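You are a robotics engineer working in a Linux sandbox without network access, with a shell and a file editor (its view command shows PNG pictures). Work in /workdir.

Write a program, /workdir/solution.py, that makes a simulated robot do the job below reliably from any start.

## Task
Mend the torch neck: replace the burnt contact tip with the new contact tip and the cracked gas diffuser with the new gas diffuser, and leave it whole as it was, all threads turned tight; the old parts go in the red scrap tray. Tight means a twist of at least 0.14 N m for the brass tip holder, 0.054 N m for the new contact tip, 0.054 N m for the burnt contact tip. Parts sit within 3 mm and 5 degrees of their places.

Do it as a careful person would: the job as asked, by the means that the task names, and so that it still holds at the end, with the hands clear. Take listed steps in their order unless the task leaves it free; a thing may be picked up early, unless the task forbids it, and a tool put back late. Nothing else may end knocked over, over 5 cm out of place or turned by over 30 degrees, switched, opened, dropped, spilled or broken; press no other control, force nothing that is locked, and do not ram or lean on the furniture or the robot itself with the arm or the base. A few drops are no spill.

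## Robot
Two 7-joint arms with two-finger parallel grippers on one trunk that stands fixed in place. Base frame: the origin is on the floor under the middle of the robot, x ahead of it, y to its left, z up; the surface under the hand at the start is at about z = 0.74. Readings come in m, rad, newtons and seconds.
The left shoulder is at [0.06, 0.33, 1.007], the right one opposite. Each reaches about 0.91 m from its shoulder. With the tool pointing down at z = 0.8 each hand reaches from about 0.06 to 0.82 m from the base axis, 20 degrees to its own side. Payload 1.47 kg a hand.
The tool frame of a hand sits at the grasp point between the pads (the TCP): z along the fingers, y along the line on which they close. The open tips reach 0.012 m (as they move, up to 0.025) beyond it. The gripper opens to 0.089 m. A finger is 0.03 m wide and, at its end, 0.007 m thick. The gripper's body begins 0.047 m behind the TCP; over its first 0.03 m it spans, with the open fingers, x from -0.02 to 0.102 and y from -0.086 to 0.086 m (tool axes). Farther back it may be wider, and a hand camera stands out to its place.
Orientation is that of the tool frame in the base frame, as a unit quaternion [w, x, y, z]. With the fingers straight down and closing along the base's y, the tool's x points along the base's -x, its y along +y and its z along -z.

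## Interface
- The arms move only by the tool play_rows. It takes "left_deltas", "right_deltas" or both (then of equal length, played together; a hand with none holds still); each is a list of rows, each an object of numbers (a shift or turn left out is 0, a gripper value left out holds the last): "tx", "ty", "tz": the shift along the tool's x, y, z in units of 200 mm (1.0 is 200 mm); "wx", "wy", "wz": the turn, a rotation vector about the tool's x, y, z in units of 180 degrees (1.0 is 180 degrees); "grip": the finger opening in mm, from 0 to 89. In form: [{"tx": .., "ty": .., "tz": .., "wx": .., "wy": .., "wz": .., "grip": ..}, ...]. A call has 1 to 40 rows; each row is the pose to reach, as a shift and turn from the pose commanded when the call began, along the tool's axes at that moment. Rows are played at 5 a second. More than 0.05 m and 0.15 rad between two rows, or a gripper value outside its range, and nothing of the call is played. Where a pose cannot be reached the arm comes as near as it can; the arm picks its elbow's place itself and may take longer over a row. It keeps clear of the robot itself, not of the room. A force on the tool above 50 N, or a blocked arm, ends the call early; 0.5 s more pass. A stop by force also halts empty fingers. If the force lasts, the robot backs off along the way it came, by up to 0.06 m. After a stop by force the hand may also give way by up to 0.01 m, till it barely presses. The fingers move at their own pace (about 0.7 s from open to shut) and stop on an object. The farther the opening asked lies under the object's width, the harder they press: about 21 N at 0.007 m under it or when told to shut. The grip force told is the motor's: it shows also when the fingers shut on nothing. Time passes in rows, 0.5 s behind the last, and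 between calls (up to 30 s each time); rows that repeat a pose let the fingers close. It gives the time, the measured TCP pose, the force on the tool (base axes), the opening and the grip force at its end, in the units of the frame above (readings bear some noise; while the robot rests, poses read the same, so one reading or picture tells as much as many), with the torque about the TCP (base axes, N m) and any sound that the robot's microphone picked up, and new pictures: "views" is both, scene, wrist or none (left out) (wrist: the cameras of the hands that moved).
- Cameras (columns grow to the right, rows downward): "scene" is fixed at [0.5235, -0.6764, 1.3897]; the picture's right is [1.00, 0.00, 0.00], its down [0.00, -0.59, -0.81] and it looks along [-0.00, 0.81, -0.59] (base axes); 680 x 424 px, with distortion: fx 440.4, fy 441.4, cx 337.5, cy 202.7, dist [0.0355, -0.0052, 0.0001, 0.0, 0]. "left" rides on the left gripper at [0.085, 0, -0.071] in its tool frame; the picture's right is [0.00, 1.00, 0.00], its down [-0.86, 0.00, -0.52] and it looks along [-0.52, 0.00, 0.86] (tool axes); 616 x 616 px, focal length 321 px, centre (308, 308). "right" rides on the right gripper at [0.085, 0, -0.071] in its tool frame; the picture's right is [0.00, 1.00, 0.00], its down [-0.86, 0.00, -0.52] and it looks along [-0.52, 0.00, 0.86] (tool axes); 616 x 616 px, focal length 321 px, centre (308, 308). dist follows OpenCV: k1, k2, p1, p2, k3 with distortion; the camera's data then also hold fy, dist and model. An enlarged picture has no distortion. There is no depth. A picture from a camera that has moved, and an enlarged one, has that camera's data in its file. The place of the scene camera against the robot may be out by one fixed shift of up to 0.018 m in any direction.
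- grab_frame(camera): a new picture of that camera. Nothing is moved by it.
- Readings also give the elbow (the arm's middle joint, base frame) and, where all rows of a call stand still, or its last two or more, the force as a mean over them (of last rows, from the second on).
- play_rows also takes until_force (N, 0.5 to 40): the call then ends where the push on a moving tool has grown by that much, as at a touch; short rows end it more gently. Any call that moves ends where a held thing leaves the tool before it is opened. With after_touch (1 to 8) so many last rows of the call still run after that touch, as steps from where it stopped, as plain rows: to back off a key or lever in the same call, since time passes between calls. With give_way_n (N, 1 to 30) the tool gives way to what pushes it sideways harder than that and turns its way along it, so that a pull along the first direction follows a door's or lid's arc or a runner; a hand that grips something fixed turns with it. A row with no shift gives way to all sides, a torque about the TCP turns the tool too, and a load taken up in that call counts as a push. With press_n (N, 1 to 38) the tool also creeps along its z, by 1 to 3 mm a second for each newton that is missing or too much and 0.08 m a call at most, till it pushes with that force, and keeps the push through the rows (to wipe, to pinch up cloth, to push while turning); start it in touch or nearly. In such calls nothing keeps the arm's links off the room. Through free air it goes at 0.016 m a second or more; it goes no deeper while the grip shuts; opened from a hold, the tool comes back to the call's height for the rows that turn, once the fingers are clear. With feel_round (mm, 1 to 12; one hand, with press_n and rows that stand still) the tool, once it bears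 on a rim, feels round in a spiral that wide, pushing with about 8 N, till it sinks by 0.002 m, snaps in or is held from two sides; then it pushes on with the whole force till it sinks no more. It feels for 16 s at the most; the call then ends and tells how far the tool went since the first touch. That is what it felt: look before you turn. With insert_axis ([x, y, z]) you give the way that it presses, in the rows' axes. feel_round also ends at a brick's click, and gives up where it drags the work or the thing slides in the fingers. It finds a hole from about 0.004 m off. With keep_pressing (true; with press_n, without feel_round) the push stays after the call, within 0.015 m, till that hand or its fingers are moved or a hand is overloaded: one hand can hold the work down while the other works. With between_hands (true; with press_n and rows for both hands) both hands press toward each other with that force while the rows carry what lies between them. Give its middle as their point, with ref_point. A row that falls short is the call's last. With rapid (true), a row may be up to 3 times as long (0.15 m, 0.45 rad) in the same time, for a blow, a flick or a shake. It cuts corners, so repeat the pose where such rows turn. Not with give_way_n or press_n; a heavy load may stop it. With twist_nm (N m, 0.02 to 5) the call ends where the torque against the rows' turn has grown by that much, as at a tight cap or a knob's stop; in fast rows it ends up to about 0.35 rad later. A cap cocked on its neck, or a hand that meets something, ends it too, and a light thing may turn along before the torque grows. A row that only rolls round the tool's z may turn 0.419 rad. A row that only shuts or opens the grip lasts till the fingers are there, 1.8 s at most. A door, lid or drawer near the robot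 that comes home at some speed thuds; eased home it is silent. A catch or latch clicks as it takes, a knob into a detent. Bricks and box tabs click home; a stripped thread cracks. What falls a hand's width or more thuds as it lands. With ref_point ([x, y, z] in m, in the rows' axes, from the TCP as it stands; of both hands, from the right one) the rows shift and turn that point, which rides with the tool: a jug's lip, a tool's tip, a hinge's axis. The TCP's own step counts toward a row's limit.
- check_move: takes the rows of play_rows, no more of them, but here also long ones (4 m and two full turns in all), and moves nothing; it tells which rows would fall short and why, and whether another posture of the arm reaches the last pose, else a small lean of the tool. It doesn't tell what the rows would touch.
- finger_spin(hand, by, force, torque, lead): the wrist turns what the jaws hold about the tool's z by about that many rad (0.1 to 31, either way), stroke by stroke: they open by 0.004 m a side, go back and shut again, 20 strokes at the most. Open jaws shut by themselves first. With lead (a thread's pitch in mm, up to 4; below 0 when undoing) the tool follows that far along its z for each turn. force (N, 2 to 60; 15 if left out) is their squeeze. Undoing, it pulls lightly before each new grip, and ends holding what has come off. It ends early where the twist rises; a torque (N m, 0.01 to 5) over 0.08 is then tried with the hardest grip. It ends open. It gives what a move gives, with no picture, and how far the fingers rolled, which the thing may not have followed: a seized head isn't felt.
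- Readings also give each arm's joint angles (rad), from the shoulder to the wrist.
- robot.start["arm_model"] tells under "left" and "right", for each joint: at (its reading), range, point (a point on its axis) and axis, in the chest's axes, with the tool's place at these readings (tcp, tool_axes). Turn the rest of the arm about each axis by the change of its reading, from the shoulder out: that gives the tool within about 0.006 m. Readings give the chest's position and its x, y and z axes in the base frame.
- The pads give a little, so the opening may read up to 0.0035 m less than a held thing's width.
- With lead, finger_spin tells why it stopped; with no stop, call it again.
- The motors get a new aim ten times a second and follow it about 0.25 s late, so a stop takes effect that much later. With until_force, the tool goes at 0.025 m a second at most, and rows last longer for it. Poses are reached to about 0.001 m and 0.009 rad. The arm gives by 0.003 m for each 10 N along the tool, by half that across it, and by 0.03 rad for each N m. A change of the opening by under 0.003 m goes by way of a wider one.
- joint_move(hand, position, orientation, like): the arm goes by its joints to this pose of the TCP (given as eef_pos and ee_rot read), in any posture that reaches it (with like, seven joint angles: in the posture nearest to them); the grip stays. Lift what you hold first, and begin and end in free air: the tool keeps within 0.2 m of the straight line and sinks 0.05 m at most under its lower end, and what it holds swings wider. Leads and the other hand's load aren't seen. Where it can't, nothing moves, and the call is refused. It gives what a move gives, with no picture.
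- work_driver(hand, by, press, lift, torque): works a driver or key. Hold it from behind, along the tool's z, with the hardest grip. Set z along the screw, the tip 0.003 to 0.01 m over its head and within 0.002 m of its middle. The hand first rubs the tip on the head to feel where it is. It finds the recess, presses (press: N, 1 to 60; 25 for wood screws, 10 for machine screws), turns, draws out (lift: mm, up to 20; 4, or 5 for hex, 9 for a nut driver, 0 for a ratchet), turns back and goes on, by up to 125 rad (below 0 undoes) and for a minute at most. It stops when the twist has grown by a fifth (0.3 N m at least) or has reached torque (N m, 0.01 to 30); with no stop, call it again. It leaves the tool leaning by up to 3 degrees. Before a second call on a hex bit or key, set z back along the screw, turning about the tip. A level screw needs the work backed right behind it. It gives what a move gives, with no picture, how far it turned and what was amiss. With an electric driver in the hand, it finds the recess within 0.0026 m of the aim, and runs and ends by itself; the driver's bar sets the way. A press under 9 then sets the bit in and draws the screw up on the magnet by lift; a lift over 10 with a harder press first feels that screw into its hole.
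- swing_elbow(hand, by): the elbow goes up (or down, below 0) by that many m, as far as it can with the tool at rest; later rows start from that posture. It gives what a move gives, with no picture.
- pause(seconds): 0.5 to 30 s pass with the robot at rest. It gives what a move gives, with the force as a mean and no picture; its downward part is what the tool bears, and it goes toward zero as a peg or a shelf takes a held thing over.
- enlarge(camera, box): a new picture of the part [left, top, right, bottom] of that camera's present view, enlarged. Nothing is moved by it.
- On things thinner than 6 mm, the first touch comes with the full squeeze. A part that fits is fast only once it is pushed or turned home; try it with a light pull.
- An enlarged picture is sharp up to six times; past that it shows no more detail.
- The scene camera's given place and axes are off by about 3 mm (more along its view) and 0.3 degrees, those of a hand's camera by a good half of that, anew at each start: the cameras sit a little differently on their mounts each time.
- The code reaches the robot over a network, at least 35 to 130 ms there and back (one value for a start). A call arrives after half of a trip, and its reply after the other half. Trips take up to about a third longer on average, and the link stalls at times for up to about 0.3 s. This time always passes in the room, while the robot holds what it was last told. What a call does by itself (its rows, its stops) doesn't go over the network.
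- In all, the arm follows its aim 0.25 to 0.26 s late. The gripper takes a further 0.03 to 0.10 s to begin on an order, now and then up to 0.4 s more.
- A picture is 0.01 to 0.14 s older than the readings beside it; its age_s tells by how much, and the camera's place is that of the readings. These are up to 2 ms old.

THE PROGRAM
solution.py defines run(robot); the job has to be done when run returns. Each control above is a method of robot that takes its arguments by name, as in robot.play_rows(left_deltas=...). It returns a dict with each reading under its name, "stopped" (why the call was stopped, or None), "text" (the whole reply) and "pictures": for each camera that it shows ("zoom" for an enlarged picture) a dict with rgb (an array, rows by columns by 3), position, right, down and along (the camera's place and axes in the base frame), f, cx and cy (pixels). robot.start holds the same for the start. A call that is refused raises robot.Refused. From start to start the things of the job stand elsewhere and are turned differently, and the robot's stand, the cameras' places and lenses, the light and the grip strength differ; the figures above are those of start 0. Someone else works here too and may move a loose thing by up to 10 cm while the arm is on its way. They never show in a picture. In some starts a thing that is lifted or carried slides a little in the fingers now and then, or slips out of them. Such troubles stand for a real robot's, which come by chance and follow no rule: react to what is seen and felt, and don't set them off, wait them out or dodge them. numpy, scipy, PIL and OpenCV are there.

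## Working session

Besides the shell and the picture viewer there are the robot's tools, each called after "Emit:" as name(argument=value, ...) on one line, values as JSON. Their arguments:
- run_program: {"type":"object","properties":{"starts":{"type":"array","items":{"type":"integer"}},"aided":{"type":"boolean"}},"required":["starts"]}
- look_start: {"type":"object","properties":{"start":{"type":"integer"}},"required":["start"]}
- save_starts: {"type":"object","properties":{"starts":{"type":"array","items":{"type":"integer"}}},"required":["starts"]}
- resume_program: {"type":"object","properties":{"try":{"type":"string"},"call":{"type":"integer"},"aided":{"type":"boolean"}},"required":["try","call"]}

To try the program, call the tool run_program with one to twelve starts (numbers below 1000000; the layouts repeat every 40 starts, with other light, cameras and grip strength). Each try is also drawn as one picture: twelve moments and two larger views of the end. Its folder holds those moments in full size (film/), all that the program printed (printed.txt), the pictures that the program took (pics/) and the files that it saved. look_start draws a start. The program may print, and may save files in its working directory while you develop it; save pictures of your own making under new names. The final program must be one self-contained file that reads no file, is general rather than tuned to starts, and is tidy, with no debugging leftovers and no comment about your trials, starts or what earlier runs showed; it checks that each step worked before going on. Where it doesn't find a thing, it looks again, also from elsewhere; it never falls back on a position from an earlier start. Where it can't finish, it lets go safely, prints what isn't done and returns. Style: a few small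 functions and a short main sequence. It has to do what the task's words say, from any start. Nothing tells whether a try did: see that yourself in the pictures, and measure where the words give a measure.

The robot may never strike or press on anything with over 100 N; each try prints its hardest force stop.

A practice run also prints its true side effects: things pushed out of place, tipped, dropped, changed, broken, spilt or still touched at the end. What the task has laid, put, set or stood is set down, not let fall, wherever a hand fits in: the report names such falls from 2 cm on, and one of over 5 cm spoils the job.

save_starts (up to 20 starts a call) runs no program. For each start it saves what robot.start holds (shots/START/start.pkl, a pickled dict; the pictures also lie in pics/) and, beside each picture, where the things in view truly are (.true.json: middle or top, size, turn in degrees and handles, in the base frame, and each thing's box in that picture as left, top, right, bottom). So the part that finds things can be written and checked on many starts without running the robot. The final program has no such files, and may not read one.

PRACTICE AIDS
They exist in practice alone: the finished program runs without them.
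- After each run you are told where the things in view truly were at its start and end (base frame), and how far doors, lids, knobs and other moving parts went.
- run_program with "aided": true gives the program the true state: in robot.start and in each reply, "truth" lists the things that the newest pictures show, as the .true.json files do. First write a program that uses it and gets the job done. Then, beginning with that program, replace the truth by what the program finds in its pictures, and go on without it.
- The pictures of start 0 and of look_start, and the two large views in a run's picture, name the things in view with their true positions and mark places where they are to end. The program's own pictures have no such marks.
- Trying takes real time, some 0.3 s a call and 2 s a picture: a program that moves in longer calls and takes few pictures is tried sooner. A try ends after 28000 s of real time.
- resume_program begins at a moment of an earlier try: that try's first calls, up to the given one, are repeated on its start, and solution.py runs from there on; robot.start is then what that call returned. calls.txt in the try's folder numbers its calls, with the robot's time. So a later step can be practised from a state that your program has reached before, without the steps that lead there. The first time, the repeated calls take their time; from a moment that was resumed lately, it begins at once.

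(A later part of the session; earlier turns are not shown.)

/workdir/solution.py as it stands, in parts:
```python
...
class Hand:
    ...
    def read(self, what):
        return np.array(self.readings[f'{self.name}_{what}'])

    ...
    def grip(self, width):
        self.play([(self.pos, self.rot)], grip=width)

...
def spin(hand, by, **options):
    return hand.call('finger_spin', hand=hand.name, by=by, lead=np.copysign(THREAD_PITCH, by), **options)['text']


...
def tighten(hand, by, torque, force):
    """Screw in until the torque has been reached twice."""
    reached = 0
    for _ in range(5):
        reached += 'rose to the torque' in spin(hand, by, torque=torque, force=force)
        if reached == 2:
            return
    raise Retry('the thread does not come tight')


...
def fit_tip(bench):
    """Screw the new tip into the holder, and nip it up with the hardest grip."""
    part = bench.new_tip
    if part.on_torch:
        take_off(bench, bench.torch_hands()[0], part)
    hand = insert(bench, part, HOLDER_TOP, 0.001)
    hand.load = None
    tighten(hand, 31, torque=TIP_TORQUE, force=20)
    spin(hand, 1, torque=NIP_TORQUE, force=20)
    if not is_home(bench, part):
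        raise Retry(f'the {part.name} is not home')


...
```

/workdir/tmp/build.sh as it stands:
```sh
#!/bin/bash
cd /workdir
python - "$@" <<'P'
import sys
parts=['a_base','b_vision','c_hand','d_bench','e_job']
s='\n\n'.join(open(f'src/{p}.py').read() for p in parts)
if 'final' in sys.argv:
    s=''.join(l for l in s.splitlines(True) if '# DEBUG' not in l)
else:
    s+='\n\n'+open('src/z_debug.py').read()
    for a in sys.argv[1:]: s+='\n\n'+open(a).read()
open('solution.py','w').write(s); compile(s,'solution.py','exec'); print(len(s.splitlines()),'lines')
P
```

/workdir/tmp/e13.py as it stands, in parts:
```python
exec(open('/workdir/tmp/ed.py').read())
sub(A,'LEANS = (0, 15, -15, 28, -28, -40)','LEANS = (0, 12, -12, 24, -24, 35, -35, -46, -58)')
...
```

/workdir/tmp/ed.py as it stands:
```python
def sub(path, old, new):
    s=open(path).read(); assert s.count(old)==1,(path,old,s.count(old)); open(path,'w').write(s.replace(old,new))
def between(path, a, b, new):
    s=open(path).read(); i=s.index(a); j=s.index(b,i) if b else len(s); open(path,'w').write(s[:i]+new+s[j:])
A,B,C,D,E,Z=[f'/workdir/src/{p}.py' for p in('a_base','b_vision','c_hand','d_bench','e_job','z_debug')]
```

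Emit:
run_program(starts=[0,12,9,36,21,27], aided=true)

```text
start 0: the program ran to its end; ended at 603 s after 267 calls; force stops 0; side effects: none; picture: runs/038_start0/film.png
truly, at the start (base frame, m): new gas diffuser middle [0.503, 0.086, 0.749], turned 62.0 degrees; new contact tip middle [0.532, 0.311, 0.756], turned -14.0 degrees; copper nozzle middle [0.595, 0.0, 0.879], turned -90.0 degrees; burnt contact tip middle [0.595, 0.0, 0.904], turned -90.0 degrees; neck scrap tray top [0.532, -0.197, 0.744], turned -63.0 degrees
truly, at the end (base frame, m): brown insulator middle [0.595, 0.0, 0.86], turned -90.0 degrees; new gas diffuser middle [0.595, 0.0, 0.883], turned 95.0 degrees; brass tip holder middle [0.595, 0.0, 0.879], turned -104.0 degrees; new contact tip middle [0.595, 0.0, 0.904], turned -128.0 degrees; copper nozzle middle [0.417, -0.001, 0.78], turned -89.0 degrees; burnt contact tip middle [0.522, -0.178, 0.76], turned -147.0 degrees; cracked gas diffuser middle [0.541, -0.217, 0.753], turned -137.0 degrees; neck scrap tray top [0.532, -0.197, 0.744], turned -63.0 degrees; red scrap tray middle [0.532, -0.197, 0.752], turned -63.0 degrees
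as left ([-128.0, -104.0], 336.0)
0.14 ([-128.0, -104.0], 336.0) ['fingers rolled: 0.995']
0.16 ([-128.0, -104.0], 336.0) ['fingers rolled: 0.995']
t 602.6 calls 267
382 RETRY fit_tip: the new contact tip slipped out of the fingers

start 12: the program ran to its end; ended at 590 s after 264 calls; force stops 0; side effects: none; picture: runs/038_start12/film.png
truly, at the start (base frame, m): new gas diffuser middle [0.377, 0.105, 0.749], turned 59.0 degrees; new contact tip middle [0.461, -0.098, 0.756], turned -145.0 degrees; copper nozzle middle [0.545, -0.1, 0.879], turned -90.0 degrees; burnt contact tip middle [0.545, -0.1, 0.904], turned -90.0 degrees; neck scrap tray top [0.465, -0.217, 0.744], turned -58.0 degrees; red scrap tray middle [0.465, -0.217, 0.752], turned -58.0 degrees
truly, at the end (base frame, m): brown insulator middle [0.545, -0.1, 0.86], turned -90.0 degrees; new gas diffuser middle [0.545, -0.1, 0.883], turned 84.0 degrees; brass tip holder middle [0.545, -0.1, 0.879], turned -105.0 degrees; new contact tip middle [0.545, -0.1, 0.904], turned -126.0 degrees; copper nozzle middle [0.364, -0.021, 0.78], turned -93.0 degrees; burnt contact tip middle [0.454, -0.198, 0.76], turned -128.0 degrees; cracked gas diffuser middle [0.477, -0.237, 0.753], turned -131.0 degrees; neck scrap tray top [0.465, -0.217, 0.744], turned -58.0 degrees; red scrap tray middle [0.465, -0.217, 0.752], turned -58.0 degrees
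as left ([-126.0, -105.0], 339.0)
0.14 ([-126.0, -105.0], 339.0) ['fingers rolled: 0.995']
0.16 ([-126.0, -105.0], 339.0) ['fingers rolled: 0.995']
t 590.3 calls 264

start 9: the program ran to its end; ended at 718 s after 373 calls; force stops 0; side effects: none; picture: runs/038_start9/film.png
truly, at the start (base frame, m): new gas diffuser middle [0.552, 0.084, 0.749], turned -128.0 degrees; new contact tip middle [0.649, -0.074, 0.756], turned -47.0 degrees; copper nozzle middle [0.645, 0.05, 0.879], turned -90.0 degrees; burnt contact tip middle [0.645, 0.05, 0.904], turned -90.0 degrees; neck scrap tray top [0.551, -0.094, 0.744], turned -19.0 degrees
truly, at the end (base frame, m): brown insulator middle [0.645, 0.05, 0.86], turned -90.0 degrees; new gas diffuser middle [0.645, 0.05, 0.883], turned 50.0 degrees; brass tip holder middle [0.645, 0.05, 0.879], turned -105.0 degrees; new contact tip middle [0.645, 0.05, 0.904], turned -149.0 degrees; copper nozzle middle [0.404, 0.009, 0.78], turned -96.0 degrees; burnt contact tip middle [0.531, -0.088, 0.76], turned -140.0 degrees; cracked gas diffuser middle [0.573, -0.103, 0.753], turned -134.0 degrees; neck scrap tray top [0.551, -0.094, 0.744], turned -19.0 degrees
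as left ([-149.0, -105.0], 316.0)
0.14 ([-149.0, -105.0], 316.0) ['fingers rolled: 0.995']
0.16 ([-149.0, -105.0], 316.0) ['fingers rolled: 0.995']
t 717.7 calls 373
402 RETRY fit_tip: the new contact tip slipped out of the fingers
518 RETRY fit_tip: the new contact tip did not go in

start 36: the program ran to its end; ended at 577 s after 252 calls; force stops 0; side effects: none; picture: runs/038_start36/film.png
truly, at the start (base frame, m): new gas diffuser middle [0.405, 0.063, 0.749], turned 13.0 degrees; new contact tip middle [0.581, 0.085, 0.756], turned 8.0 degrees; copper nozzle middle [0.545, 0.0, 0.879], turned -90.0 degrees; burnt contact tip middle [0.545, 0.0, 0.904], turned -90.0 degrees; neck scrap tray top [0.541, -0.115, 0.744], turned 152.0 degrees; red scrap tray middle [0.541, -0.115, 0.752], turned 152.0 degrees
truly, at the end (base frame, m): brown insulator middle [0.545, 0.0, 0.86], turned -90.0 degrees; new gas diffuser middle [0.545, 0.0, 0.883], turned 18.0 degrees; brass tip holder middle [0.545, 0.0, 0.879], turned -104.0 degrees; new contact tip middle [0.545, 0.0, 0.904], turned -11.0 degrees; copper nozzle middle [0.343, -0.044, 0.78], turned -87.0 degrees; burnt contact tip middle [0.521, -0.104, 0.76], turned -119.0 degrees; cracked gas diffuser middle [0.558, -0.125, 0.753], turned -121.0 degrees; neck scrap tray top [0.541, -0.114, 0.744], turned 152.0 degrees
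as left ([-11.0, -104.0], 93.0)
0.14 ([-11.0, -104.0], 93.0) ['fingers rolled: 0.995']
0.16 ([-11.0, -104.0], 93.0) ['fingers rolled: 0.995']
t 577.3 calls 252
62 SLID s=0.79 nozzle by [ 0.4 -1.7  5.4] -0.0 deg

start 21: the program ran to its end; ended at 558 s after 237 calls; force stops 0; side effects: none; picture: runs/038_start21/film.png
truly, at the start (base frame, m): new gas diffuser middle [0.606, -0.099, 0.749], turned 1.0 degrees; new contact tip middle [0.574, 0.075, 0.756], turned 165.0 degrees; copper nozzle middle [0.545, 0.0, 0.879], turned -90.0 degrees; burnt contact tip middle [0.545, 0.0, 0.904], turned -90.0 degrees; neck scrap tray top [0.431, -0.096, 0.744], turned -68.0 degrees
truly, at the end (base frame, m): brown insulator middle [0.545, 0.0, 0.86], turned -90.0 degrees; new gas diffuser middle [0.545, 0.0, 0.883], turned 80.0 degrees; brass tip holder middle [0.545, 0.0, 0.879], turned -103.0 degrees; new contact tip middle [0.545, 0.0, 0.904], turned -100.0 degrees; copper nozzle middle [0.364, 0.062, 0.78], turned -86.0 degrees; burnt contact tip middle [0.424, -0.075, 0.76], turned -161.0 degrees; cracked gas diffuser middle [0.439, -0.115, 0.753], turned -155.0 degrees; neck scrap tray top [0.431, -0.096, 0.744], turned -68.0 degrees
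as left ([-97.0, -103.0], 6.0)
0.14 ([-100.0, -103.0], 3.0) ['fingers rolled: 0.541']
0.16 ([-100.0, -103.0], 3.0) ['fingers rolled: 0.995']
t 558.4 calls 237

start 27: the program ran to its end; ended at 579 s after 244 calls; force stops 0; side effects: none; picture: runs/038_start27/film.png
truly, at the start (base frame, m): new gas diffuser middle [0.559, 0.203, 0.749], turned -129.0 degrees; new contact tip middle [0.5, -0.202, 0.756], turned -114.0 degrees; copper nozzle middle [0.545, -0.1, 0.879], turned -90.0 degrees; burnt contact tip middle [0.545, -0.1, 0.904], turned -90.0 degrees; neck scrap tray top [0.532, -0.314, 0.744], turned -118.0 degrees
truly, at the end (base frame, m): brown insulator middle [0.545, -0.1, 0.86], turned -90.0 degrees; new gas diffuser middle [0.545, -0.1, 0.883], turned -177.0 degrees; brass tip holder middle [0.545, -0.1, 0.879], turned -103.0 degrees; new contact tip middle [0.545, -0.1, 0.904], turned -73.0 degrees; copper nozzle middle [0.385, -0.019, 0.78], turned -92.0 degrees; burnt contact tip middle [0.542, -0.296, 0.76], turned 175.0 degrees; cracked gas diffuser middle [0.523, -0.334, 0.753], turned 166.0 degrees; neck scrap tray top [0.532, -0.314, 0.744], turned -118.0 degrees; red scrap tray middle [0.532, -0.314, 0.752], turned -118.0 degrees
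as left ([-73.0, -103.0], 30.0)
0.14 ([-73.0, -103.0], 30.0) ['fingers rolled: 0.995']
0.16 ([-73.0, -103.0], 30.0) ['fingers rolled: 0.995']
t 579.2 calls 244
```

```bash
cd /workdir; for s in 21 0 9; do echo == $s; grep -n "finger 0" runs/038_start$s/log.txt | sed 's/p\[.*!!//' | cut -c1-260; done; grep -n -A60 "402.*RETRY" runs/038_start9/log.txt | grep -v "play_r\|pause" | cut -c1-220 | head -40
```

```text
== 21
130:[ 154.2]       .112 r finger 0 {'by': 3, 'lead': np.float64(1.25), 'torque': 0.2, 'force': 30}  ['fingers rolled: 0.035', 'strokes: 2', 'stopped: the twist at the wrist rose to the torque asked for']
131:[ 165.3]       .113 r finger 0 {'by': 3, 'lead': np.float64(1.25), 'torque': 0.2, 'force': 30}  ['fingers rolled: 0.035', 'strokes: 2', 'stopped: the twist at the wrist rose to the torque asked for']
144:[ 248.0]       .123 r finger 0 {'by': -31, 'lead': np.float64(-1.25), 'force': 20}  ['fingers rolled: -16.057', 'strokes: 6']
145:[ 294.3]       .124 r finger 0 {'by': -31, 'lead': np.float64(-1.25), 'force': 60}  ['fingers rolled: -9.599', 'strokes: 4', 'stopped: it has come off its thread and is still held']
254:[ 459.4]       .216 r finger 0 {'by': 31, 'lead': np.float64(1.25), 'torque': 0.08, 'force': 20}  ['fingers rolled: 20.944', 'strokes: 7']
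255:[ 491.0]       .217 r finger 0 {'by': 31, 'lead': np.float64(1.25), 'torque': 0.08, 'force': 20}  ['fingers rolled: 3.927', 'strokes: 4', 'stopped: the twist at the wrist rose to the torque asked for']
256:[ 501.4]       .218 r finger 0 {'by': 31, 'lead': np.float64(1.25), 'torque': 0.08, 'force': 20}  ['fingers rolled: 0.035', 'strokes: 2', 'stopped: the twist at the wrist rose to the torque asked for']
257:[ 512.5]       .219 r finger 0 {'by': 1, 'lead': np.float64(1.25), 'torque': 0.11, 'force': 20}  ['fingers rolled: 0.035', 'strokes: 2', 'stopped: the twist at the wrist rose to the torque asked for']
270:[ 541.9]       .230 r finger 0 {'by': 1, 'lead': np.float64(1.25), 'torque': 0.14, 'force': 20}  ['fingers rolled: 0.541', 'strokes: 2', 'stopped: the twist at the wrist rose to the torque asked for']
272:[ 550.9]       .233 r finger 0 {'by': 1, 'lead': np.float64(1.25), 'torque': 0.16, 'force': 20}  ['fingers rolled: 0.995', 'strokes: 1']
== 0
116:[ 146.9]       .98 r finger 0 {'by': 3, 'lead': np.float64(1.25), 'torque': 0.2, 'force': 30}  ['fingers rolled: 0.035', 'strokes: 2', 'stopped: the twist at the wrist rose to the torque asked for']
117:[ 158.5]       .99 r finger 0 {'by': 3, 'lead': np.float64(1.25), 'torque': 0.2, 'force': 30}  ['fingers rolled: 0.035', 'strokes: 2', 'stopped: the twist at the wrist rose to the torque asked for']
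130:[ 239.5]       .109 r finger 0 {'by': -31, 'lead': np.float64(-1.25), 'force': 20}  ['fingers rolled: -16.057', 'strokes: 6']
131:[ 285.4]       .110 r finger 0 {'by': -31, 'lead': np.float64(-1.25), 'force': 60}  ['fingers rolled: -9.599', 'strokes: 4', 'stopped: it has come off its thread and is still held']
293:[ 519.3]       .248 l finger 0 {'by': 31, 'lead': np.float64(1.25), 'torque': 0.08, 'force': 20}  ['fingers rolled: 19.199', 'strokes: 7']
294:[ 551.9]       .249 l finger 0 {'by': 31, 'lead': np.float64(1.25), 'torque': 0.08, 'force': 20}  ['fingers rolled: 5.62', 'strokes: 4', 'stopped: the twist at the wrist rose to the torque asked for']
295:[ 562.7]       .250 l finger 0 {'by': 31, 'lead': np.float64(1.25), 'torque': 0.08, 'force': 20}  ['fingers rolled: 0.017', 'strokes: 2', 'stopped: the twist at the wrist rose to the torque asked for']
296:[ 570.6]       .251 l finger 0 {'by': 1, 'lead': np.float64(1.25), 'torque': 0.11, 'force': 20}  ['fingers rolled: 0.995', 'strokes: 1']
307:[ 588.2]       .260 l finger 0 {'by': 1, 'lead': np.float64(1.25), 'torque': 0.14, 'force': 20}  ['fingers rolled: 0.995', 'strokes: 1']
309:[ 596.9]       .263 l finger 0 {'by': 1, 'lead': np.float64(1.25), 'torque': 0.16, 'force': 20}  ['fingers rolled: 0.995', 'strokes: 1']
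== 9
138:[ 160.8]       .120 l finger 0 {'by': 3, 'lead': np.float64(1.25), 'torque': 0.2, 'force': 30}  ['fingers rolled: 0.035', 'strokes: 2', 'stopped: the twist at the wrist rose to the torque asked for']
139:[ 172.0]       .121 l finger 0 {'by': 3, 'lead': np.float64(1.25), 'torque': 0.2, 'force': 30}  ['fingers rolled: 0.035', 'strokes: 2', 'stopped: the twist at the wrist rose to the torque asked for']
160:[ 253.4]       .139 l finger 0 {'by': -31, 'lead': np.float64(-1.25), 'force': 20}  ['fingers rolled: -17.977', 'strokes: 6']
161:[ 298.6]       .140 l finger 0 {'by': -31, 'lead': np.float64(-1.25), 'force': 60}  ['fingers rolled: -9.25', 'strokes: 4', 'stopped: it has come off its thread and is still held']
397:[ 622.1]       .341 l finger 0 {'by': 31, 'lead': np.float64(1.25), 'torque': 0.08, 'force': 20}  ['fingers rolled: 19.548', 'strokes: 7']
398:[ 654.4]       .342 l finger 0 {'by': 31, 'lead': np.float64(1.25), 'torque': 0.08, 'force': 20}  ['fingers rolled: 5.445', 'strokes: 4', 'stopped: the twist at the wrist rose to the torque asked for']
399:[ 665.2]       .343 l finger 0 {'by': 31, 'lead': np.float64(1.25), 'torque': 0.08, 'force': 20}  ['fingers rolled: 0.017', 'strokes: 2', 'stopped: the twist at the wrist rose to the torque asked for']
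400:[ 673.3]       .344 l finger 0 {'by': 1, 'lead': np.float64(1.25), 'torque': 0.11, 'force': 20}  ['fingers rolled: 0.995', 'strokes: 1']
422:[ 702.0]       .364 l finger 0 {'by': 1, 'lead': np.float64(1.25), 'torque': 0.14, 'force': 20}  ['fingers rolled: 0.995', 'strokes: 1']
424:[ 710.6]       .367 l finger 0 {'by': 1, 'lead': np.float64(1.25), 'torque': 0.16, 'force': 20}  ['fingers rolled: 0.995', 'strokes: 1']
```

```bash
cd /workdir; awk '/RETRY fit_tip: the new contact tip slipped/{p=1} p' runs/038_start9/log.txt | grep -v "play_r\|pause\|colour\|tray" | cut -c1-230 | head -44
```

```text
[ 401.5] RETRY fit_tip: the new contact tip slipped out of the fingers
[ 401.5]    see#222 examine new contact tip r s=0.62 [0.4954 0.0995 0.746 ] ax [-0.57  0.82  0.  ] TRUE [0.495, 0.101, 0.746] tilt 90
[ 418.9]    see#235 examine new contact tip l s=0.66 [0.4958 0.0992 0.746 ] ax [-0.58  0.82  0.  ] TRUE [0.495, 0.101, 0.746] tilt 90
[ 418.9] pick new contact tip left [0.4875 0.1111 0.7674] [125. -58.]
[ 423.8]    see#239 examine new contact tip l s=0.63 [0.4959 0.0993 0.7459] ax [-0.57  0.82  0.  ] TRUE [0.495, 0.101, 0.746] tilt 90
[ 432.7]    see#247 inspect new contact tip l s=0.74 same=True tool [-12.    0.2  25.7] ax [-0.535 -0.002 -0.845] exp [-10.9  -0.   24.3] TRUE [-11.3  -0.4  22.6] tilt 90
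[ 437.3]    see#250 inspect new contact tip l s=0.73 same=True tool [-13.3   0.1  23.7] ax [-0.533  0.001 -0.846] exp [-10.9  -0.   24.3] TRUE [-11.7  -0.2  23.1] tilt 0
[ 445.4]    see#256 inspect new contact tip l s=0.66 same=True tool [-12.5   1.5  23.2] ax [-0.544  0.    -0.839] exp [-10.9  -0.   24.3] TRUE [-11.4   0.2  22.6] tilt 0
[ 445.4] put new contact tip left [0.5246 0.1004 0.7713] [210.  32.]
[ 453.7]    touched at -1.8 mm, force [ 0.6 -0.2  0.5]
[ 461.2]    see#268 examine new contact tip l s=0.71 [0.5064 0.0879 0.7566] ax [0.   0.01 1.  ] TRUE [0.506, 0.089, 0.756] tilt 0
[ 461.2] pick new contact tip left [0.5064 0.0879 0.776 ] [210.   0.]
[ 465.6]    see#272 examine new contact tip l s=0.77 [0.5062 0.0875 0.7566] ax [0.   0.01 1.  ] TRUE [0.506, 0.089, 0.756] tilt 0
[ 474.9]    see#280 inspect new contact tip l s=0.80 same=True tool [ 0.2  1.1 20.4] ax [ 0.008  0.002 -1.   ] exp [ 0.1  0.  19.5] TRUE [ 0.4  0.3 21. ] tilt 0
[ 482.5]    see#284 inspect new contact tip l s=0.80 same=True tool [ 0.4 -0.8 20.2] ax [ 0.011  0.    -1.   ] exp [ 0.1  0.  19.5] TRUE [ 1.   0.3 21.1] tilt 0
[ 489.9]    insert new contact tip: in by [ 0.2536 -0.4388 -0.1174] force [ 0.1  2.  -0.4]
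[ 497.6]    felt round: in by [ 1.2536 -1.2388  0.4826] force [ 1.1  0.1 -0.2]
[ 504.6]    see#296 inspect new contact tip l s=0.77 same=True tool [ 0.  -1.2 20.2] ax [ 0.014  0.    -1.   ] exp [ 0.1  0.  19.5] TRUE [ 0.6  0.2 20.8] tilt 1
[ 504.6] put new contact tip left [0.5057 0.0893 0.7761] [15. -0.]
[ 512.9]    touched at 1.3 mm, force [0.4 0.7 0.1]
[ 518.1] RETRY fit_tip: the new contact tip did not go in
[ 519.2]    see#307 examine new contact tip l s=0.64 [0.5058 0.0895 0.7565] ax [0. 0. 1.] TRUE [0.505, 0.09, 0.756] tilt 0
[ 519.2] pick new contact tip left [0.5058 0.0895 0.776 ] [15.  0.]
[ 523.7]    see#311 examine new contact tip l s=0.72 [0.5061 0.0895 0.7564] ax [0. 0. 1.] TRUE [0.505, 0.09, 0.756] tilt 0
[ 533.4]    see#320 inspect new contact tip l s=0.75 same=True tool [-0.3 -0.9 18.7] ax [ 0.011  0.    -1.   ] exp [-0.2  0.  19.1] TRUE [-0.  -0.3 19.1] tilt 1
[ 537.6]    see#325 inspect new contact tip l s=0.79 same=True tool [ 0.  -1.1 19.5] ax [ 0.003 -0.    -1.   ] exp [-0.2  0.  19.1] TRUE [ 0.6 -0.  19.5] tilt 1
[ 555.5]    insert new contact tip: in by [-0.2536 -1.2821  2.0469] force [ 0.   2.2 -0.3]
[ 622.1]       .341 l finger 0 {'by': 31, 'lead': np.float64(1.25), 'torque': 0.08, 'force': 20} p[0.645  0.05   0.9228] a[-21.9   0.1] w18.9/0.0 F[-0.3  0.5 -0.2] Tz-0.02 j[ 0.1  0.8  0.6  1.2 -0.5  1.3 -2.8] !! ['fingers rolled:
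[ 654.4]       .342 l finger 0 {'by': 31, 'lead': np.float64(1.25), 'torque': 0.08, 'force': 20} p[0.6451 0.0505 0.9224] a[81.1  0.8] w18.4/0.1 F[0.6 0.5 0.9] Tz0.03 j[ 0.2  0.7  0.3  1.2 -0.2  1.3 -1.2] !! ['fingers rolled: 5.445
[ 665.2]       .343 l finger 0 {'by': 31, 'lead': np.float64(1.25), 'torque': 0.08, 'force': 20} p[0.645  0.0501 0.9222] a[79.   0.7] w18.6/0.0 F[ 0.8  1.2 -0.5] Tz0.0 j[ 0.2  0.7  0.3  1.2 -0.2  1.3 -1.2] !! ['fingers rolled: 0.0
[ 673.3]       .344 l finger 0 {'by': 1, 'lead': np.float64(1.25), 'torque': 0.11, 'force': 20} p[0.6453 0.05   0.9221] a[21.7  0.7] w18.6/0.0 F[ 0.7  0.2 -0.1] Tz0.0 j[ 0.1  0.7  0.5  1.2 -0.4  1.3 -2.1] !! ['fingers rolled: 0.99
[ 676.5]    see#348 on torch new contact tip l s=0.77 [0.6457 0.0494 0.9038] ax [-0. -0.  1.] TRUE [0.645, 0.05, 0.904] tilt 0
[ 676.5]    height new contact tip -0.2 True
[ 676.5] == putting the nozzle back
[ 702.0]       .364 l finger 0 {'by': 1, 'lead': np.float64(1.25), 'torque': 0.14, 'force': 20} p[0.6452 0.0507 0.9251] a[67.2 -0.2] w19.3/0.0 F[ 0.4 -0.2  0.3] Tz0.02 j[ 0.2  0.7  0.4  1.2 -0.2  1.3 -1.4] !! ['fingers rolled: 0.9
[ 710.6]       .367 l finger 0 {'by': 1, 'lead': np.float64(1.25), 'torque': 0.16, 'force': 20} p[0.6449 0.0504 0.925 ] a[9.9 0. ] w19.3/0.1 F[ 0.7  0.1 -0.3] Tz0.05 j[ 0.1  0.7  0.5  1.2 -0.4  1.3 -2.3] !! ['fingers rolled: 0.995
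```

```bash
cd /workdir; awk '/see#284/{p=1} /see#296/{p=0} p' runs/038_start9/log.txt | cut -c1-330; grep -h "insert new contact tip\|felt round" runs/03[0-8]_*/log.txt | sed 's/^\[[^]]*\]//' | awk '/insert/{gsub(/[][]/," "); print $9}' | sort -n | tr '\n' ' '; grep -l "felt round" runs/03[0-8]_*/log.txt | wc -l;  grep -l "did not go in" runs/03[0-8]_*/log.txt
```

```text
[ 482.5]    see#284 inspect new contact tip l s=0.80 same=True tool [ 0.4 -0.8 20.2] ax [ 0.011  0.    -1.   ] exp [ 0.1  0.  19.5] TRUE [ 1.   0.3 21.1] tilt 0
[ 486.2]       .285 l play_r 14 {'until_force': 4} p[0.6455 0.0495 0.933 ] a[19.3 -0.1] w11.6/27.9 F[ 0.   0.3 -0.7] Tz0.01 j[ 0.   0.8  0.7  1.2 -0.5  1.4 -2.1] 
[ 487.3]       .286 l pause 0  p[0.6454 0.0495 0.9334] a[19.3 -0.1] w11.6/28.3 F[-0.4 -0.4 -0.7] Tz-0.03 j[ 0.   0.8  0.7  1.2 -0.5  1.4 -2.1] 
[ 488.8]       .287 l play_r 8 {'until_force': 3} p[0.6457 0.0505 0.9295] a[19.5  0. ] w11.6/27.8 F[-0.3  0.1 -1.7] Tz-0.01 j[ 0.   0.8  0.7  1.2 -0.5  1.4 -2.1] !! ["stopped in row 5 (left hand): the force on the tool changed by as much as was asked; the commanded pose now lies on the row's line, as far along as the tool got"]
[ 489.9]       .288 l pause 0  p[0.6454 0.0498 0.9302] a[19.5  0. ] w11.6/27.5 F[ 0.1  2.  -0.4] Tz-0.03 j[ 0.   0.8  0.7  1.2 -0.5  1.4 -2.1] 
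[ 489.9]    insert new contact tip: in by [ 0.2536 -0.4388 -0.1174] force [ 0.1  2.  -0.4]
[ 496.6]       .289 l play_r 2 {'press_n': 8, 'feel_round': 3} p[0.6444 0.0505 0.9297] a[19.4  1.2] w11.6/28.1 F[ 0.5  0.6 -1. ] Tz0.0 j[-0.   0.8  0.7  1.2 -0.5  1.3 -2.1] !! ['the left tool went since the first touch: [-0.001, 0.0006, -0.0001]', 'stopped in row 2 (left hand): it sank and bears again, or is held from two sides;
[ 497.6]       .290 l pause 0  p[0.6444 0.0506 0.9296] a[19.4  1.2] w11.6/28.1 F[ 1.1  0.1 -0.2] Tz0.0 j[-0.   0.8  0.7  1.2 -0.5  1.3 -2.1] 
[ 497.6]    felt round: in by [ 1.2536 -1.2388  0.4826] force [ 1.1  0.1 -0.2]
[ 498.4]       .291 l play_r 1 {'grip': 0} p[0.6444 0.0506 0.9296] a[19.4  1.2] w11.6/27.9 F[ 0.  -0.3  0.6] Tz0.0 j[-0.   0.8  0.7  1.2 -0.5  1.3 -2.1] 
[ 500.0]       .292 l play_r 5 {'until_force': 5} p[0.6446 0.0502 0.933 ] a[19.4  1.2] w11.6/27.9 F[-0.3 -0.3  0.3] Tz0.0 j[-0.   0.8  0.7  1.2 -0.5  1.3 -2.1] 
[ 501.3]       .293 l play_r 3  p[0.6444 0.0515 1.0007] a[19.4  1.2] w11.6/28.1 F[ 0.7 -0.4  0.2] Tz0.0 j[ 0.   0.7  0.7  1.  -0.5  1.5 -2.1] 
[ 503.6]       .294 l play_r 4  p[0.5052 0.0876 1.0007] a[15.1 -0.5] w11.6/28.2 F[-0.9 -0.7  0.5] Tz0.02 j[-0.4  0.2  0.9  1.8 -0.1  1.2 -2.3] 
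[ 504.6]       .295 l pause 0  p[0.5058 0.088  1.0008] a[15.1 -0.5] w11.6/27.7 F[ 1.2 -0.5  0. ] Tz-0.01 j[-0.4  0.2  0.9  1.8 -0.1  1.2 -2.3] 
-6.6925 -5.4977 -5.448 -4.9141 -4.7947 -4.3208 -4.2066 -0.4785 -0.1174 0.1009 0.1381 0.3102 0.3147 0.3263 0.3646 0.519 0.531 0.6328 0.7855 1.5849 1.6091 1.6753 1.6818 1.6988 1.7137 1.7393 1.749 1.7538 1.7716 1.7762 1.7778 1.7837 1.7996 1.8539 1.872 1.8782 1.8907 1.903 1.9082 1.9137 1.9148 1.9271 1.9406 1.964 1.9676 1.9719 1.9777 1.9822 1.9979 2.0019 2.0056 2.0177 2.0429 2.046 2.0469 2.052 2.0523 2.0956 2.0959 2.1316 2.1735 2.1793 2.2124 2.2426 2.2686 2.2709 2.2727 2.2727 2.3385 2.3504 2.5043 44
runs/033_start4/log.txt
runs/034_start12/log.txt
runs/034_start15/log.txt
runs/034_start18/log.txt
runs/035_start9/log.txt
runs/038_start9/log.txt
```

```bash
cd /workdir; python - <<'P'
exec(open('/workdir/tmp/ed.py').read())
sub(E, '''    """Screw the new tip into the holder, and nip it up with the hardest grip."""''', '''    """Screw the new tip into the holder, and nip it up."""''')
sub(E, '''    """Screw in until the torque has been reached twice."""
    reached = 0
    for _ in range(5):
        reached += 'rose to the torque' in spin(hand, by, torque=torque, force=force)
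''', '''    """Screw in until the torque has been reached twice, with the hardest grip if that force won't do."""
    reached = 0
    for squeeze in force, force, force, 60, 60, 60:
        reached += 'rose to the torque' in spin(hand, by, torque=torque, force=squeeze)
''')
P
mkdir -p bak/v5 && cp src/* bak/v5/; tmp/build.sh final; grep -n "DEBUG\|say(\|show(\|_dbg\|truth\|open(" solution.py; awk 'length>120' solution.py; python - <<'P'
import ast,re
s=open('/workdir/solution.py').read()
t=ast.parse(s)
names=set()
for n in ast.walk(t):
    if isinstance(n,(ast.FunctionDef,ast.ClassDef)): names.add(n.name)
    if isinstance(n,ast.Name) and isinstance(n.ctx,ast.Store): names.add(n.id)
    if isinstance(n,ast.Attribute) and isinstance(n.ctx,ast.Store): names.add(n.attr)
    if isinstance(n,ast.alias): names.add(n.asname or n.name)
print([n for n in names if len(re.findall(r'\b'+n+r'\b',s))<2])
P
cat src/b_vision.py
```

```text
1254 lines
[]
# ---- Seeing: fitting the outlines of turned parts to pictures ----

class View:
    """A picture with the place and axes of its camera; offset is the mount's error in the camera's axes."""

    def __init__(self, picture, offset=np.zeros(3)):
        self.rgb, self.f = picture['rgb'], picture['f']
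        self.centre = np.array([picture['cx'], picture['cy']]) - 0.5
        self.axes = np.array([picture['right'], picture['down'], picture['along']]).T
        self.pos = picture['position'] + self.axes @ offset
        self.widened = {}

    def pixel(self, points):
        local = (np.asarray(points) - self.pos) @ self.axes
        return self.centre + self.f * local[..., :2] / np.maximum(local[..., 2:], 1e-3)

    def ground(self, pixels, z):
        """Where the rays through these pixels meet the level z."""
        flat = (np.asarray(pixels, float) - self.centre) / self.f
        rays = np.concatenate([flat, np.ones_like(flat[..., :1])], -1) @ self.axes.T
        return self.pos + rays * (z - self.pos[2]) / np.minimum(rays[..., 2:], -1e-3)

    def inside(self, pixels, margin=2):
        return np.all((pixels > margin) & (pixels < np.array(self.rgb.shape[1::-1]) - 1 - margin), axis=-1)

    def hull(self, points):
        """The mask of the pixels that these points enclose."""
        corners = cv2.convexHull(self.pixel(points).astype(np.int32))
        return cv2.fillConvexPoly(np.zeros(self.rgb.shape[:2], np.uint8), corners, 1) > 0

    @cached_property
    def smooth(self):
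        return cv2.GaussianBlur(np.sqrt(self.rgb.astype(np.float32) + 4), (0, 0), 1.1)

    def sample(self, pixels):
        return cv2.remap(self.smooth, pixels.astype(np.float32), None, cv2.INTER_CUBIC, borderMode=cv2.BORDER_REPLICATE)

    @cached_property
    def ridges(self):
        """For eight directions, how clearly each pixel lies on an edge that faces that way (0 to 1)."""
        gx, gy = cv2.Sobel(self.smooth, -1, 1, 0), cv2.Sobel(self.smooth, -1, 0, 1)
        xx, xy, yy = (gx * gx).sum(2), (gx * gy).sum(2), (gy * gy).sum(2)
        maps = []
        for angle in np.arange(8) * 22.5:
            c, s, _ = heading(angle).tolist()
            across = np.sqrt(np.abs(c * c * xx + 2 * c * s * xy + s * s * yy))
            along = np.sqrt(np.abs(xx + yy - across ** 2))
            line = cv2.line(np.zeros((5, 5), np.uint8), (round(2 - 2 * c), round(2 - 2 * s)),
                            (round(2 + 2 * c), round(2 + 2 * s)), 1)
            clear = np.maximum(across - 1.2 * along - 0.5, 0) / (across + 0.7)
            maps.append(clear * (across >= cv2.dilate(across, line)))
        return maps

    def edge_score(self, pixels, normals, slack):
        """How well these pixels lie on edges with these normals, give or take slack pixels."""
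        if slack not in self.widened:
            box = np.ones((2 * slack + 1,) * 2, np.uint8)
            widened = [cv2.blur(cv2.dilate(ridge, box), (slack | 1,) * 2) for ridge in self.ridges]
            self.widened[slack] = np.pad(widened, ((0, 0), (1, 1), (1, 1)))
        maps = self.widened[slack]
        way = np.round(np.arctan2(normals[:, 1], normals[:, 0]) * 8 / np.pi).astype(int) % 8
        u, v = (np.clip(pixels[..., i] + 1.5, 0, maps.shape[2 - i] - 1).astype(np.int32) for i in (0, 1))
        return maps[way, v, u].mean(-1)


class Shape:
    """A turned body, given by the corners (radius, height) of its half section in mm, anticlockwise."""

    def __init__(self, *corners):
        corners = np.array(corners, float)
        self.radius, self.length = corners.max(0) / 1000
        self.section = np.zeros((int(self.length * 2e4) + 3, int(self.radius * 2e4) + 3), np.uint8)
        cv2.fillPoly(self.section, [np.round(corners * 20 + [0, 1]).astype(np.int32)], 1)
        self.section = cv2.erode(self.section, np.ones((5, 5), np.uint8), borderValue=0)
        self.corners = corners / 1000 - [0, self.length / 2]
        self.faces = unit(np.roll(self.corners, -1, 0) - self.corners)[:, ::-1] * [1, -1]

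    def rest_height(self, axis):
        """How high its middle lies when it rests on a level surface with this axis."""
        return (self.corners @ [np.hypot(*axis[:2]), -axis[2]]).max()

    def hides(self, points, eye):
        """Which of these points the body hides from eye (all in its own frame)."""
        steps = np.r_[0.0003, 0.0006, np.arange(0.001, self.length + self.radius, 0.0007)]
        rays = points[:, None] + unit(eye - points)[:, None] * steps[:, None]
        rows = np.clip((rays[..., 2] + self.length / 2) * 2e4 + 1, 0, self.section.shape[0] - 1).astype(int)
        columns = np.minimum(np.hypot(rays[..., 0], rays[..., 1]) * 2e4, self.section.shape[1] - 1).astype(int)
        return self.section[rows, columns].any(1)

    def edges(self, pose, eye):
        """Points along the outline and the sharp rims as seen from eye, and their directions."""
        toward = eye - pose.middle
        front = unit(toward - (toward @ pose.axis) * pose.axis + 1e-9)
        frame = np.array([front, np.cross(pose.axis, front), pose.axis])
        eye, spacing, points, ways = frame @ toward, self.radius / 8, [], []
        for i, (r, z) in enumerate(self.corners):
            before, after = self.faces[i - 1], self.faces[i]
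            turn = np.linspace(0, 2 * np.pi, max(12, int(2 * np.pi * r / spacing)), endpoint=False)
            c, s = np.cos(turn), np.sin(turn)
            facing = [n[0] * (eye[0] * c - r) + n[1] * (eye[2] - z) > 0 for n in (before, after)]
            edge = (facing[0] != facing[1]) | (facing[0] & (before @ after < 0.3))
            points.append(np.c_[r * c, r * s, z + 0 * c][edge])
            ways.append(np.c_[-s, c, 0 * c][edge])
            run = self.corners[(i + 1) % len(self.corners)] - (r, z)
            grazing = (r - after[1] / max(after[0], 1e-6) * (eye[2] - z)) / eye[0]
            count = int(np.linalg.norm(run) / spacing * unit(eye)[0])
            for side in (-1, 1) if after[0] > 0.5 and abs(grazing) < 1 and count else ():
                outward = np.array([[grazing, side * np.sqrt(1 - grazing ** 2), 0], UP])
                points.append(((r, z) + np.outer(np.arange(count) + 0.5, run / count)) @ outward)
                ways.append(np.tile(unit(run) @ outward, (count, 1)))
        points, ways = np.vstack(points), np.vstack(ways)
        shown = ~self.hides(points, eye)
        return pose.middle + points[shown] @ frame, ways[shown] @ frame


class Pinched:
    """A shape between the pads, which cover its edges where it is widest."""

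    def __init__(self, shape, across):
        self.shape, self.across = shape, across

    def edges(self, pose, eye):
        points, ways = self.shape.edges(pose, eye)
        free = np.abs((points - pose.middle) @ self.across) < self.shape.radius - 0.0007
        return points[free], ways[free]


def shifts(*vectors):
    """Motions (shift, rotation vector) that only shift."""
    return np.c_[np.reshape(vectors, (-1, 3)), np.zeros((len(vectors), 3))]


def turns(*vectors):
    """Motions that only turn."""
    return np.roll(shifts(*vectors), 3, axis=1)


def moved(pose, motion):
    return Pose(pose.middle + motion[:3], Rot.from_rotvec(motion[3:]).apply(pose.axis))


def outline(shape, view, pose, motions):
    """The shape's edge pixels, their normals, and how each pixel goes with each of the motions."""
    points, ways = shape.edges(pose, view.pos)
    pixels = view.pixel(points)
    normals = unit(view.pixel(points + 1e-4 * ways) - pixels)[:, ::-1] * [1, -1]
    nudges = motions[:, None, :3] + np.cross(motions[:, None, 3:], points - pose.middle)
    return pixels, normals, (view.pixel(points + 0.01 * nudges) - pixels) / 0.01


def search(shape, view, pose, motions):
    """The pose, within the span of the motions, whose outline lies best on the picture's edges."""
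    window, gone = np.inf, np.zeros(len(motions))
    while window > 3:
        pixels, normals, flow = outline(shape, view, pose, motions)
        _, spans, ways = np.linalg.svd((flow * normals).sum(2).T / np.sqrt(len(pixels)), full_matrices=False)
        reach = np.minimum(1.3 * spans, window)
        slack = next(s for s in (1, 2, 4, 8, 16, 32, 64) if np.prod(2 * (reach // s) + 1) < 6000)
        grid = np.array(list(product(*(np.arange(-(r // slack), r // slack + 1) for r in reach))))
        grid = grid * slack / spans @ ways
        grid = grid[np.abs(grid + gone).max(1) < 1.1]
        every = slice(None, None, 1 + len(pixels) // 150)
        tried = np.float32(pixels[every]) + np.tensordot(np.float32(grid), np.float32(flow[:, every]), 1)
        best = grid[np.argmax(view.edge_score(tried, normals[every], slack) - 0.01 * ((grid + gone) ** 2).sum(1))]
        pose, gone, window = moved(pose, best @ motions), gone + best, min(3 * slack, window / 2)
    return pose


def polish(shape, view, pose, motions):
    """Pull the outline onto the nearest edges; returns the pose and how well it is borne out (0 to 1)."""
    gone = np.zeros(len(motions))
    for reach in (5, 4, 3, 2.5, 2.5):
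        pixels, normals, flow = outline(shape, view, pose, motions)
        steps = np.arange(-reach - 0.5, reach + 0.6, 0.25)
        colours = view.sample(pixels[:, None] + steps[:, None] * normals[:, None])
        slopes = np.linalg.norm(colours[:, 4:] - colours[:, :-4], axis=2)
        peak = slopes.argmax(1)
        found = (peak > 0) & (peak < slopes.shape[1] - 1) & view.inside(pixels)
        weights = found * slopes.max(1) ** 2 / (slopes.max(1) ** 2 + 0.04)
        effect, misses = (flow * normals).sum(2).T, steps[peak + 2]
        change = np.zeros(len(motions))
        for _ in range(6):
            trust = 0.3 * weights / (1 + ((misses - effect @ change) / (reach / 4)) ** 2)
            change = np.linalg.solve(effect.T * trust @ effect + np.eye(len(motions)), effect.T * trust @ misses - gone)
        pose, gone = moved(pose, change @ motions), gone + change
    pixels, normals, _ = outline(shape, view, pose, motions)
    return pose, float(view.edge_score(pixels, normals, 2))


def fit(shape, view, pose, wide, fine=np.zeros((0, 6))):
    """Find a shape near a pose: searched for along the wide motions, then polished along the fine ones too."""
    return polish(shape, view, search(shape, view, pose, wide), np.vstack([wide, fine]))


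def best_of(fits):
    """The best of some (pose, match) pairs, taken one by one until a match is clear."""
    best = (None, 0.0)
    for found in fits:
        if found[1] >= best[1]:
            best = found
        if best[1] > CLEAR_MATCH:
            break
    return best


NOZZLE_SHAPE = Shape((10.6, 0), (13.45, 0), (13.45, 59.5), (9.95, 80.8), (7.9, 80.8), (10.6, 59.5))
DIFFUSER_SHAPE = Shape((8.1, 0), (9.3, 0), (10, 0.7), (10, 17.6), (9.3, 18.3), (8.1, 18.3), (7.2, 17.4), (7.2, 0.9))
TIP_SHAPE = Shape((0.6, 0), (3.2, 0), (4, 1.2), (4, 6.8), (5.45, 6.8), (6.05, 7.4), (6.05, 25.4), (3.8, 32.4),
                  (3.1, 33.1), (0.6, 33.1))
```

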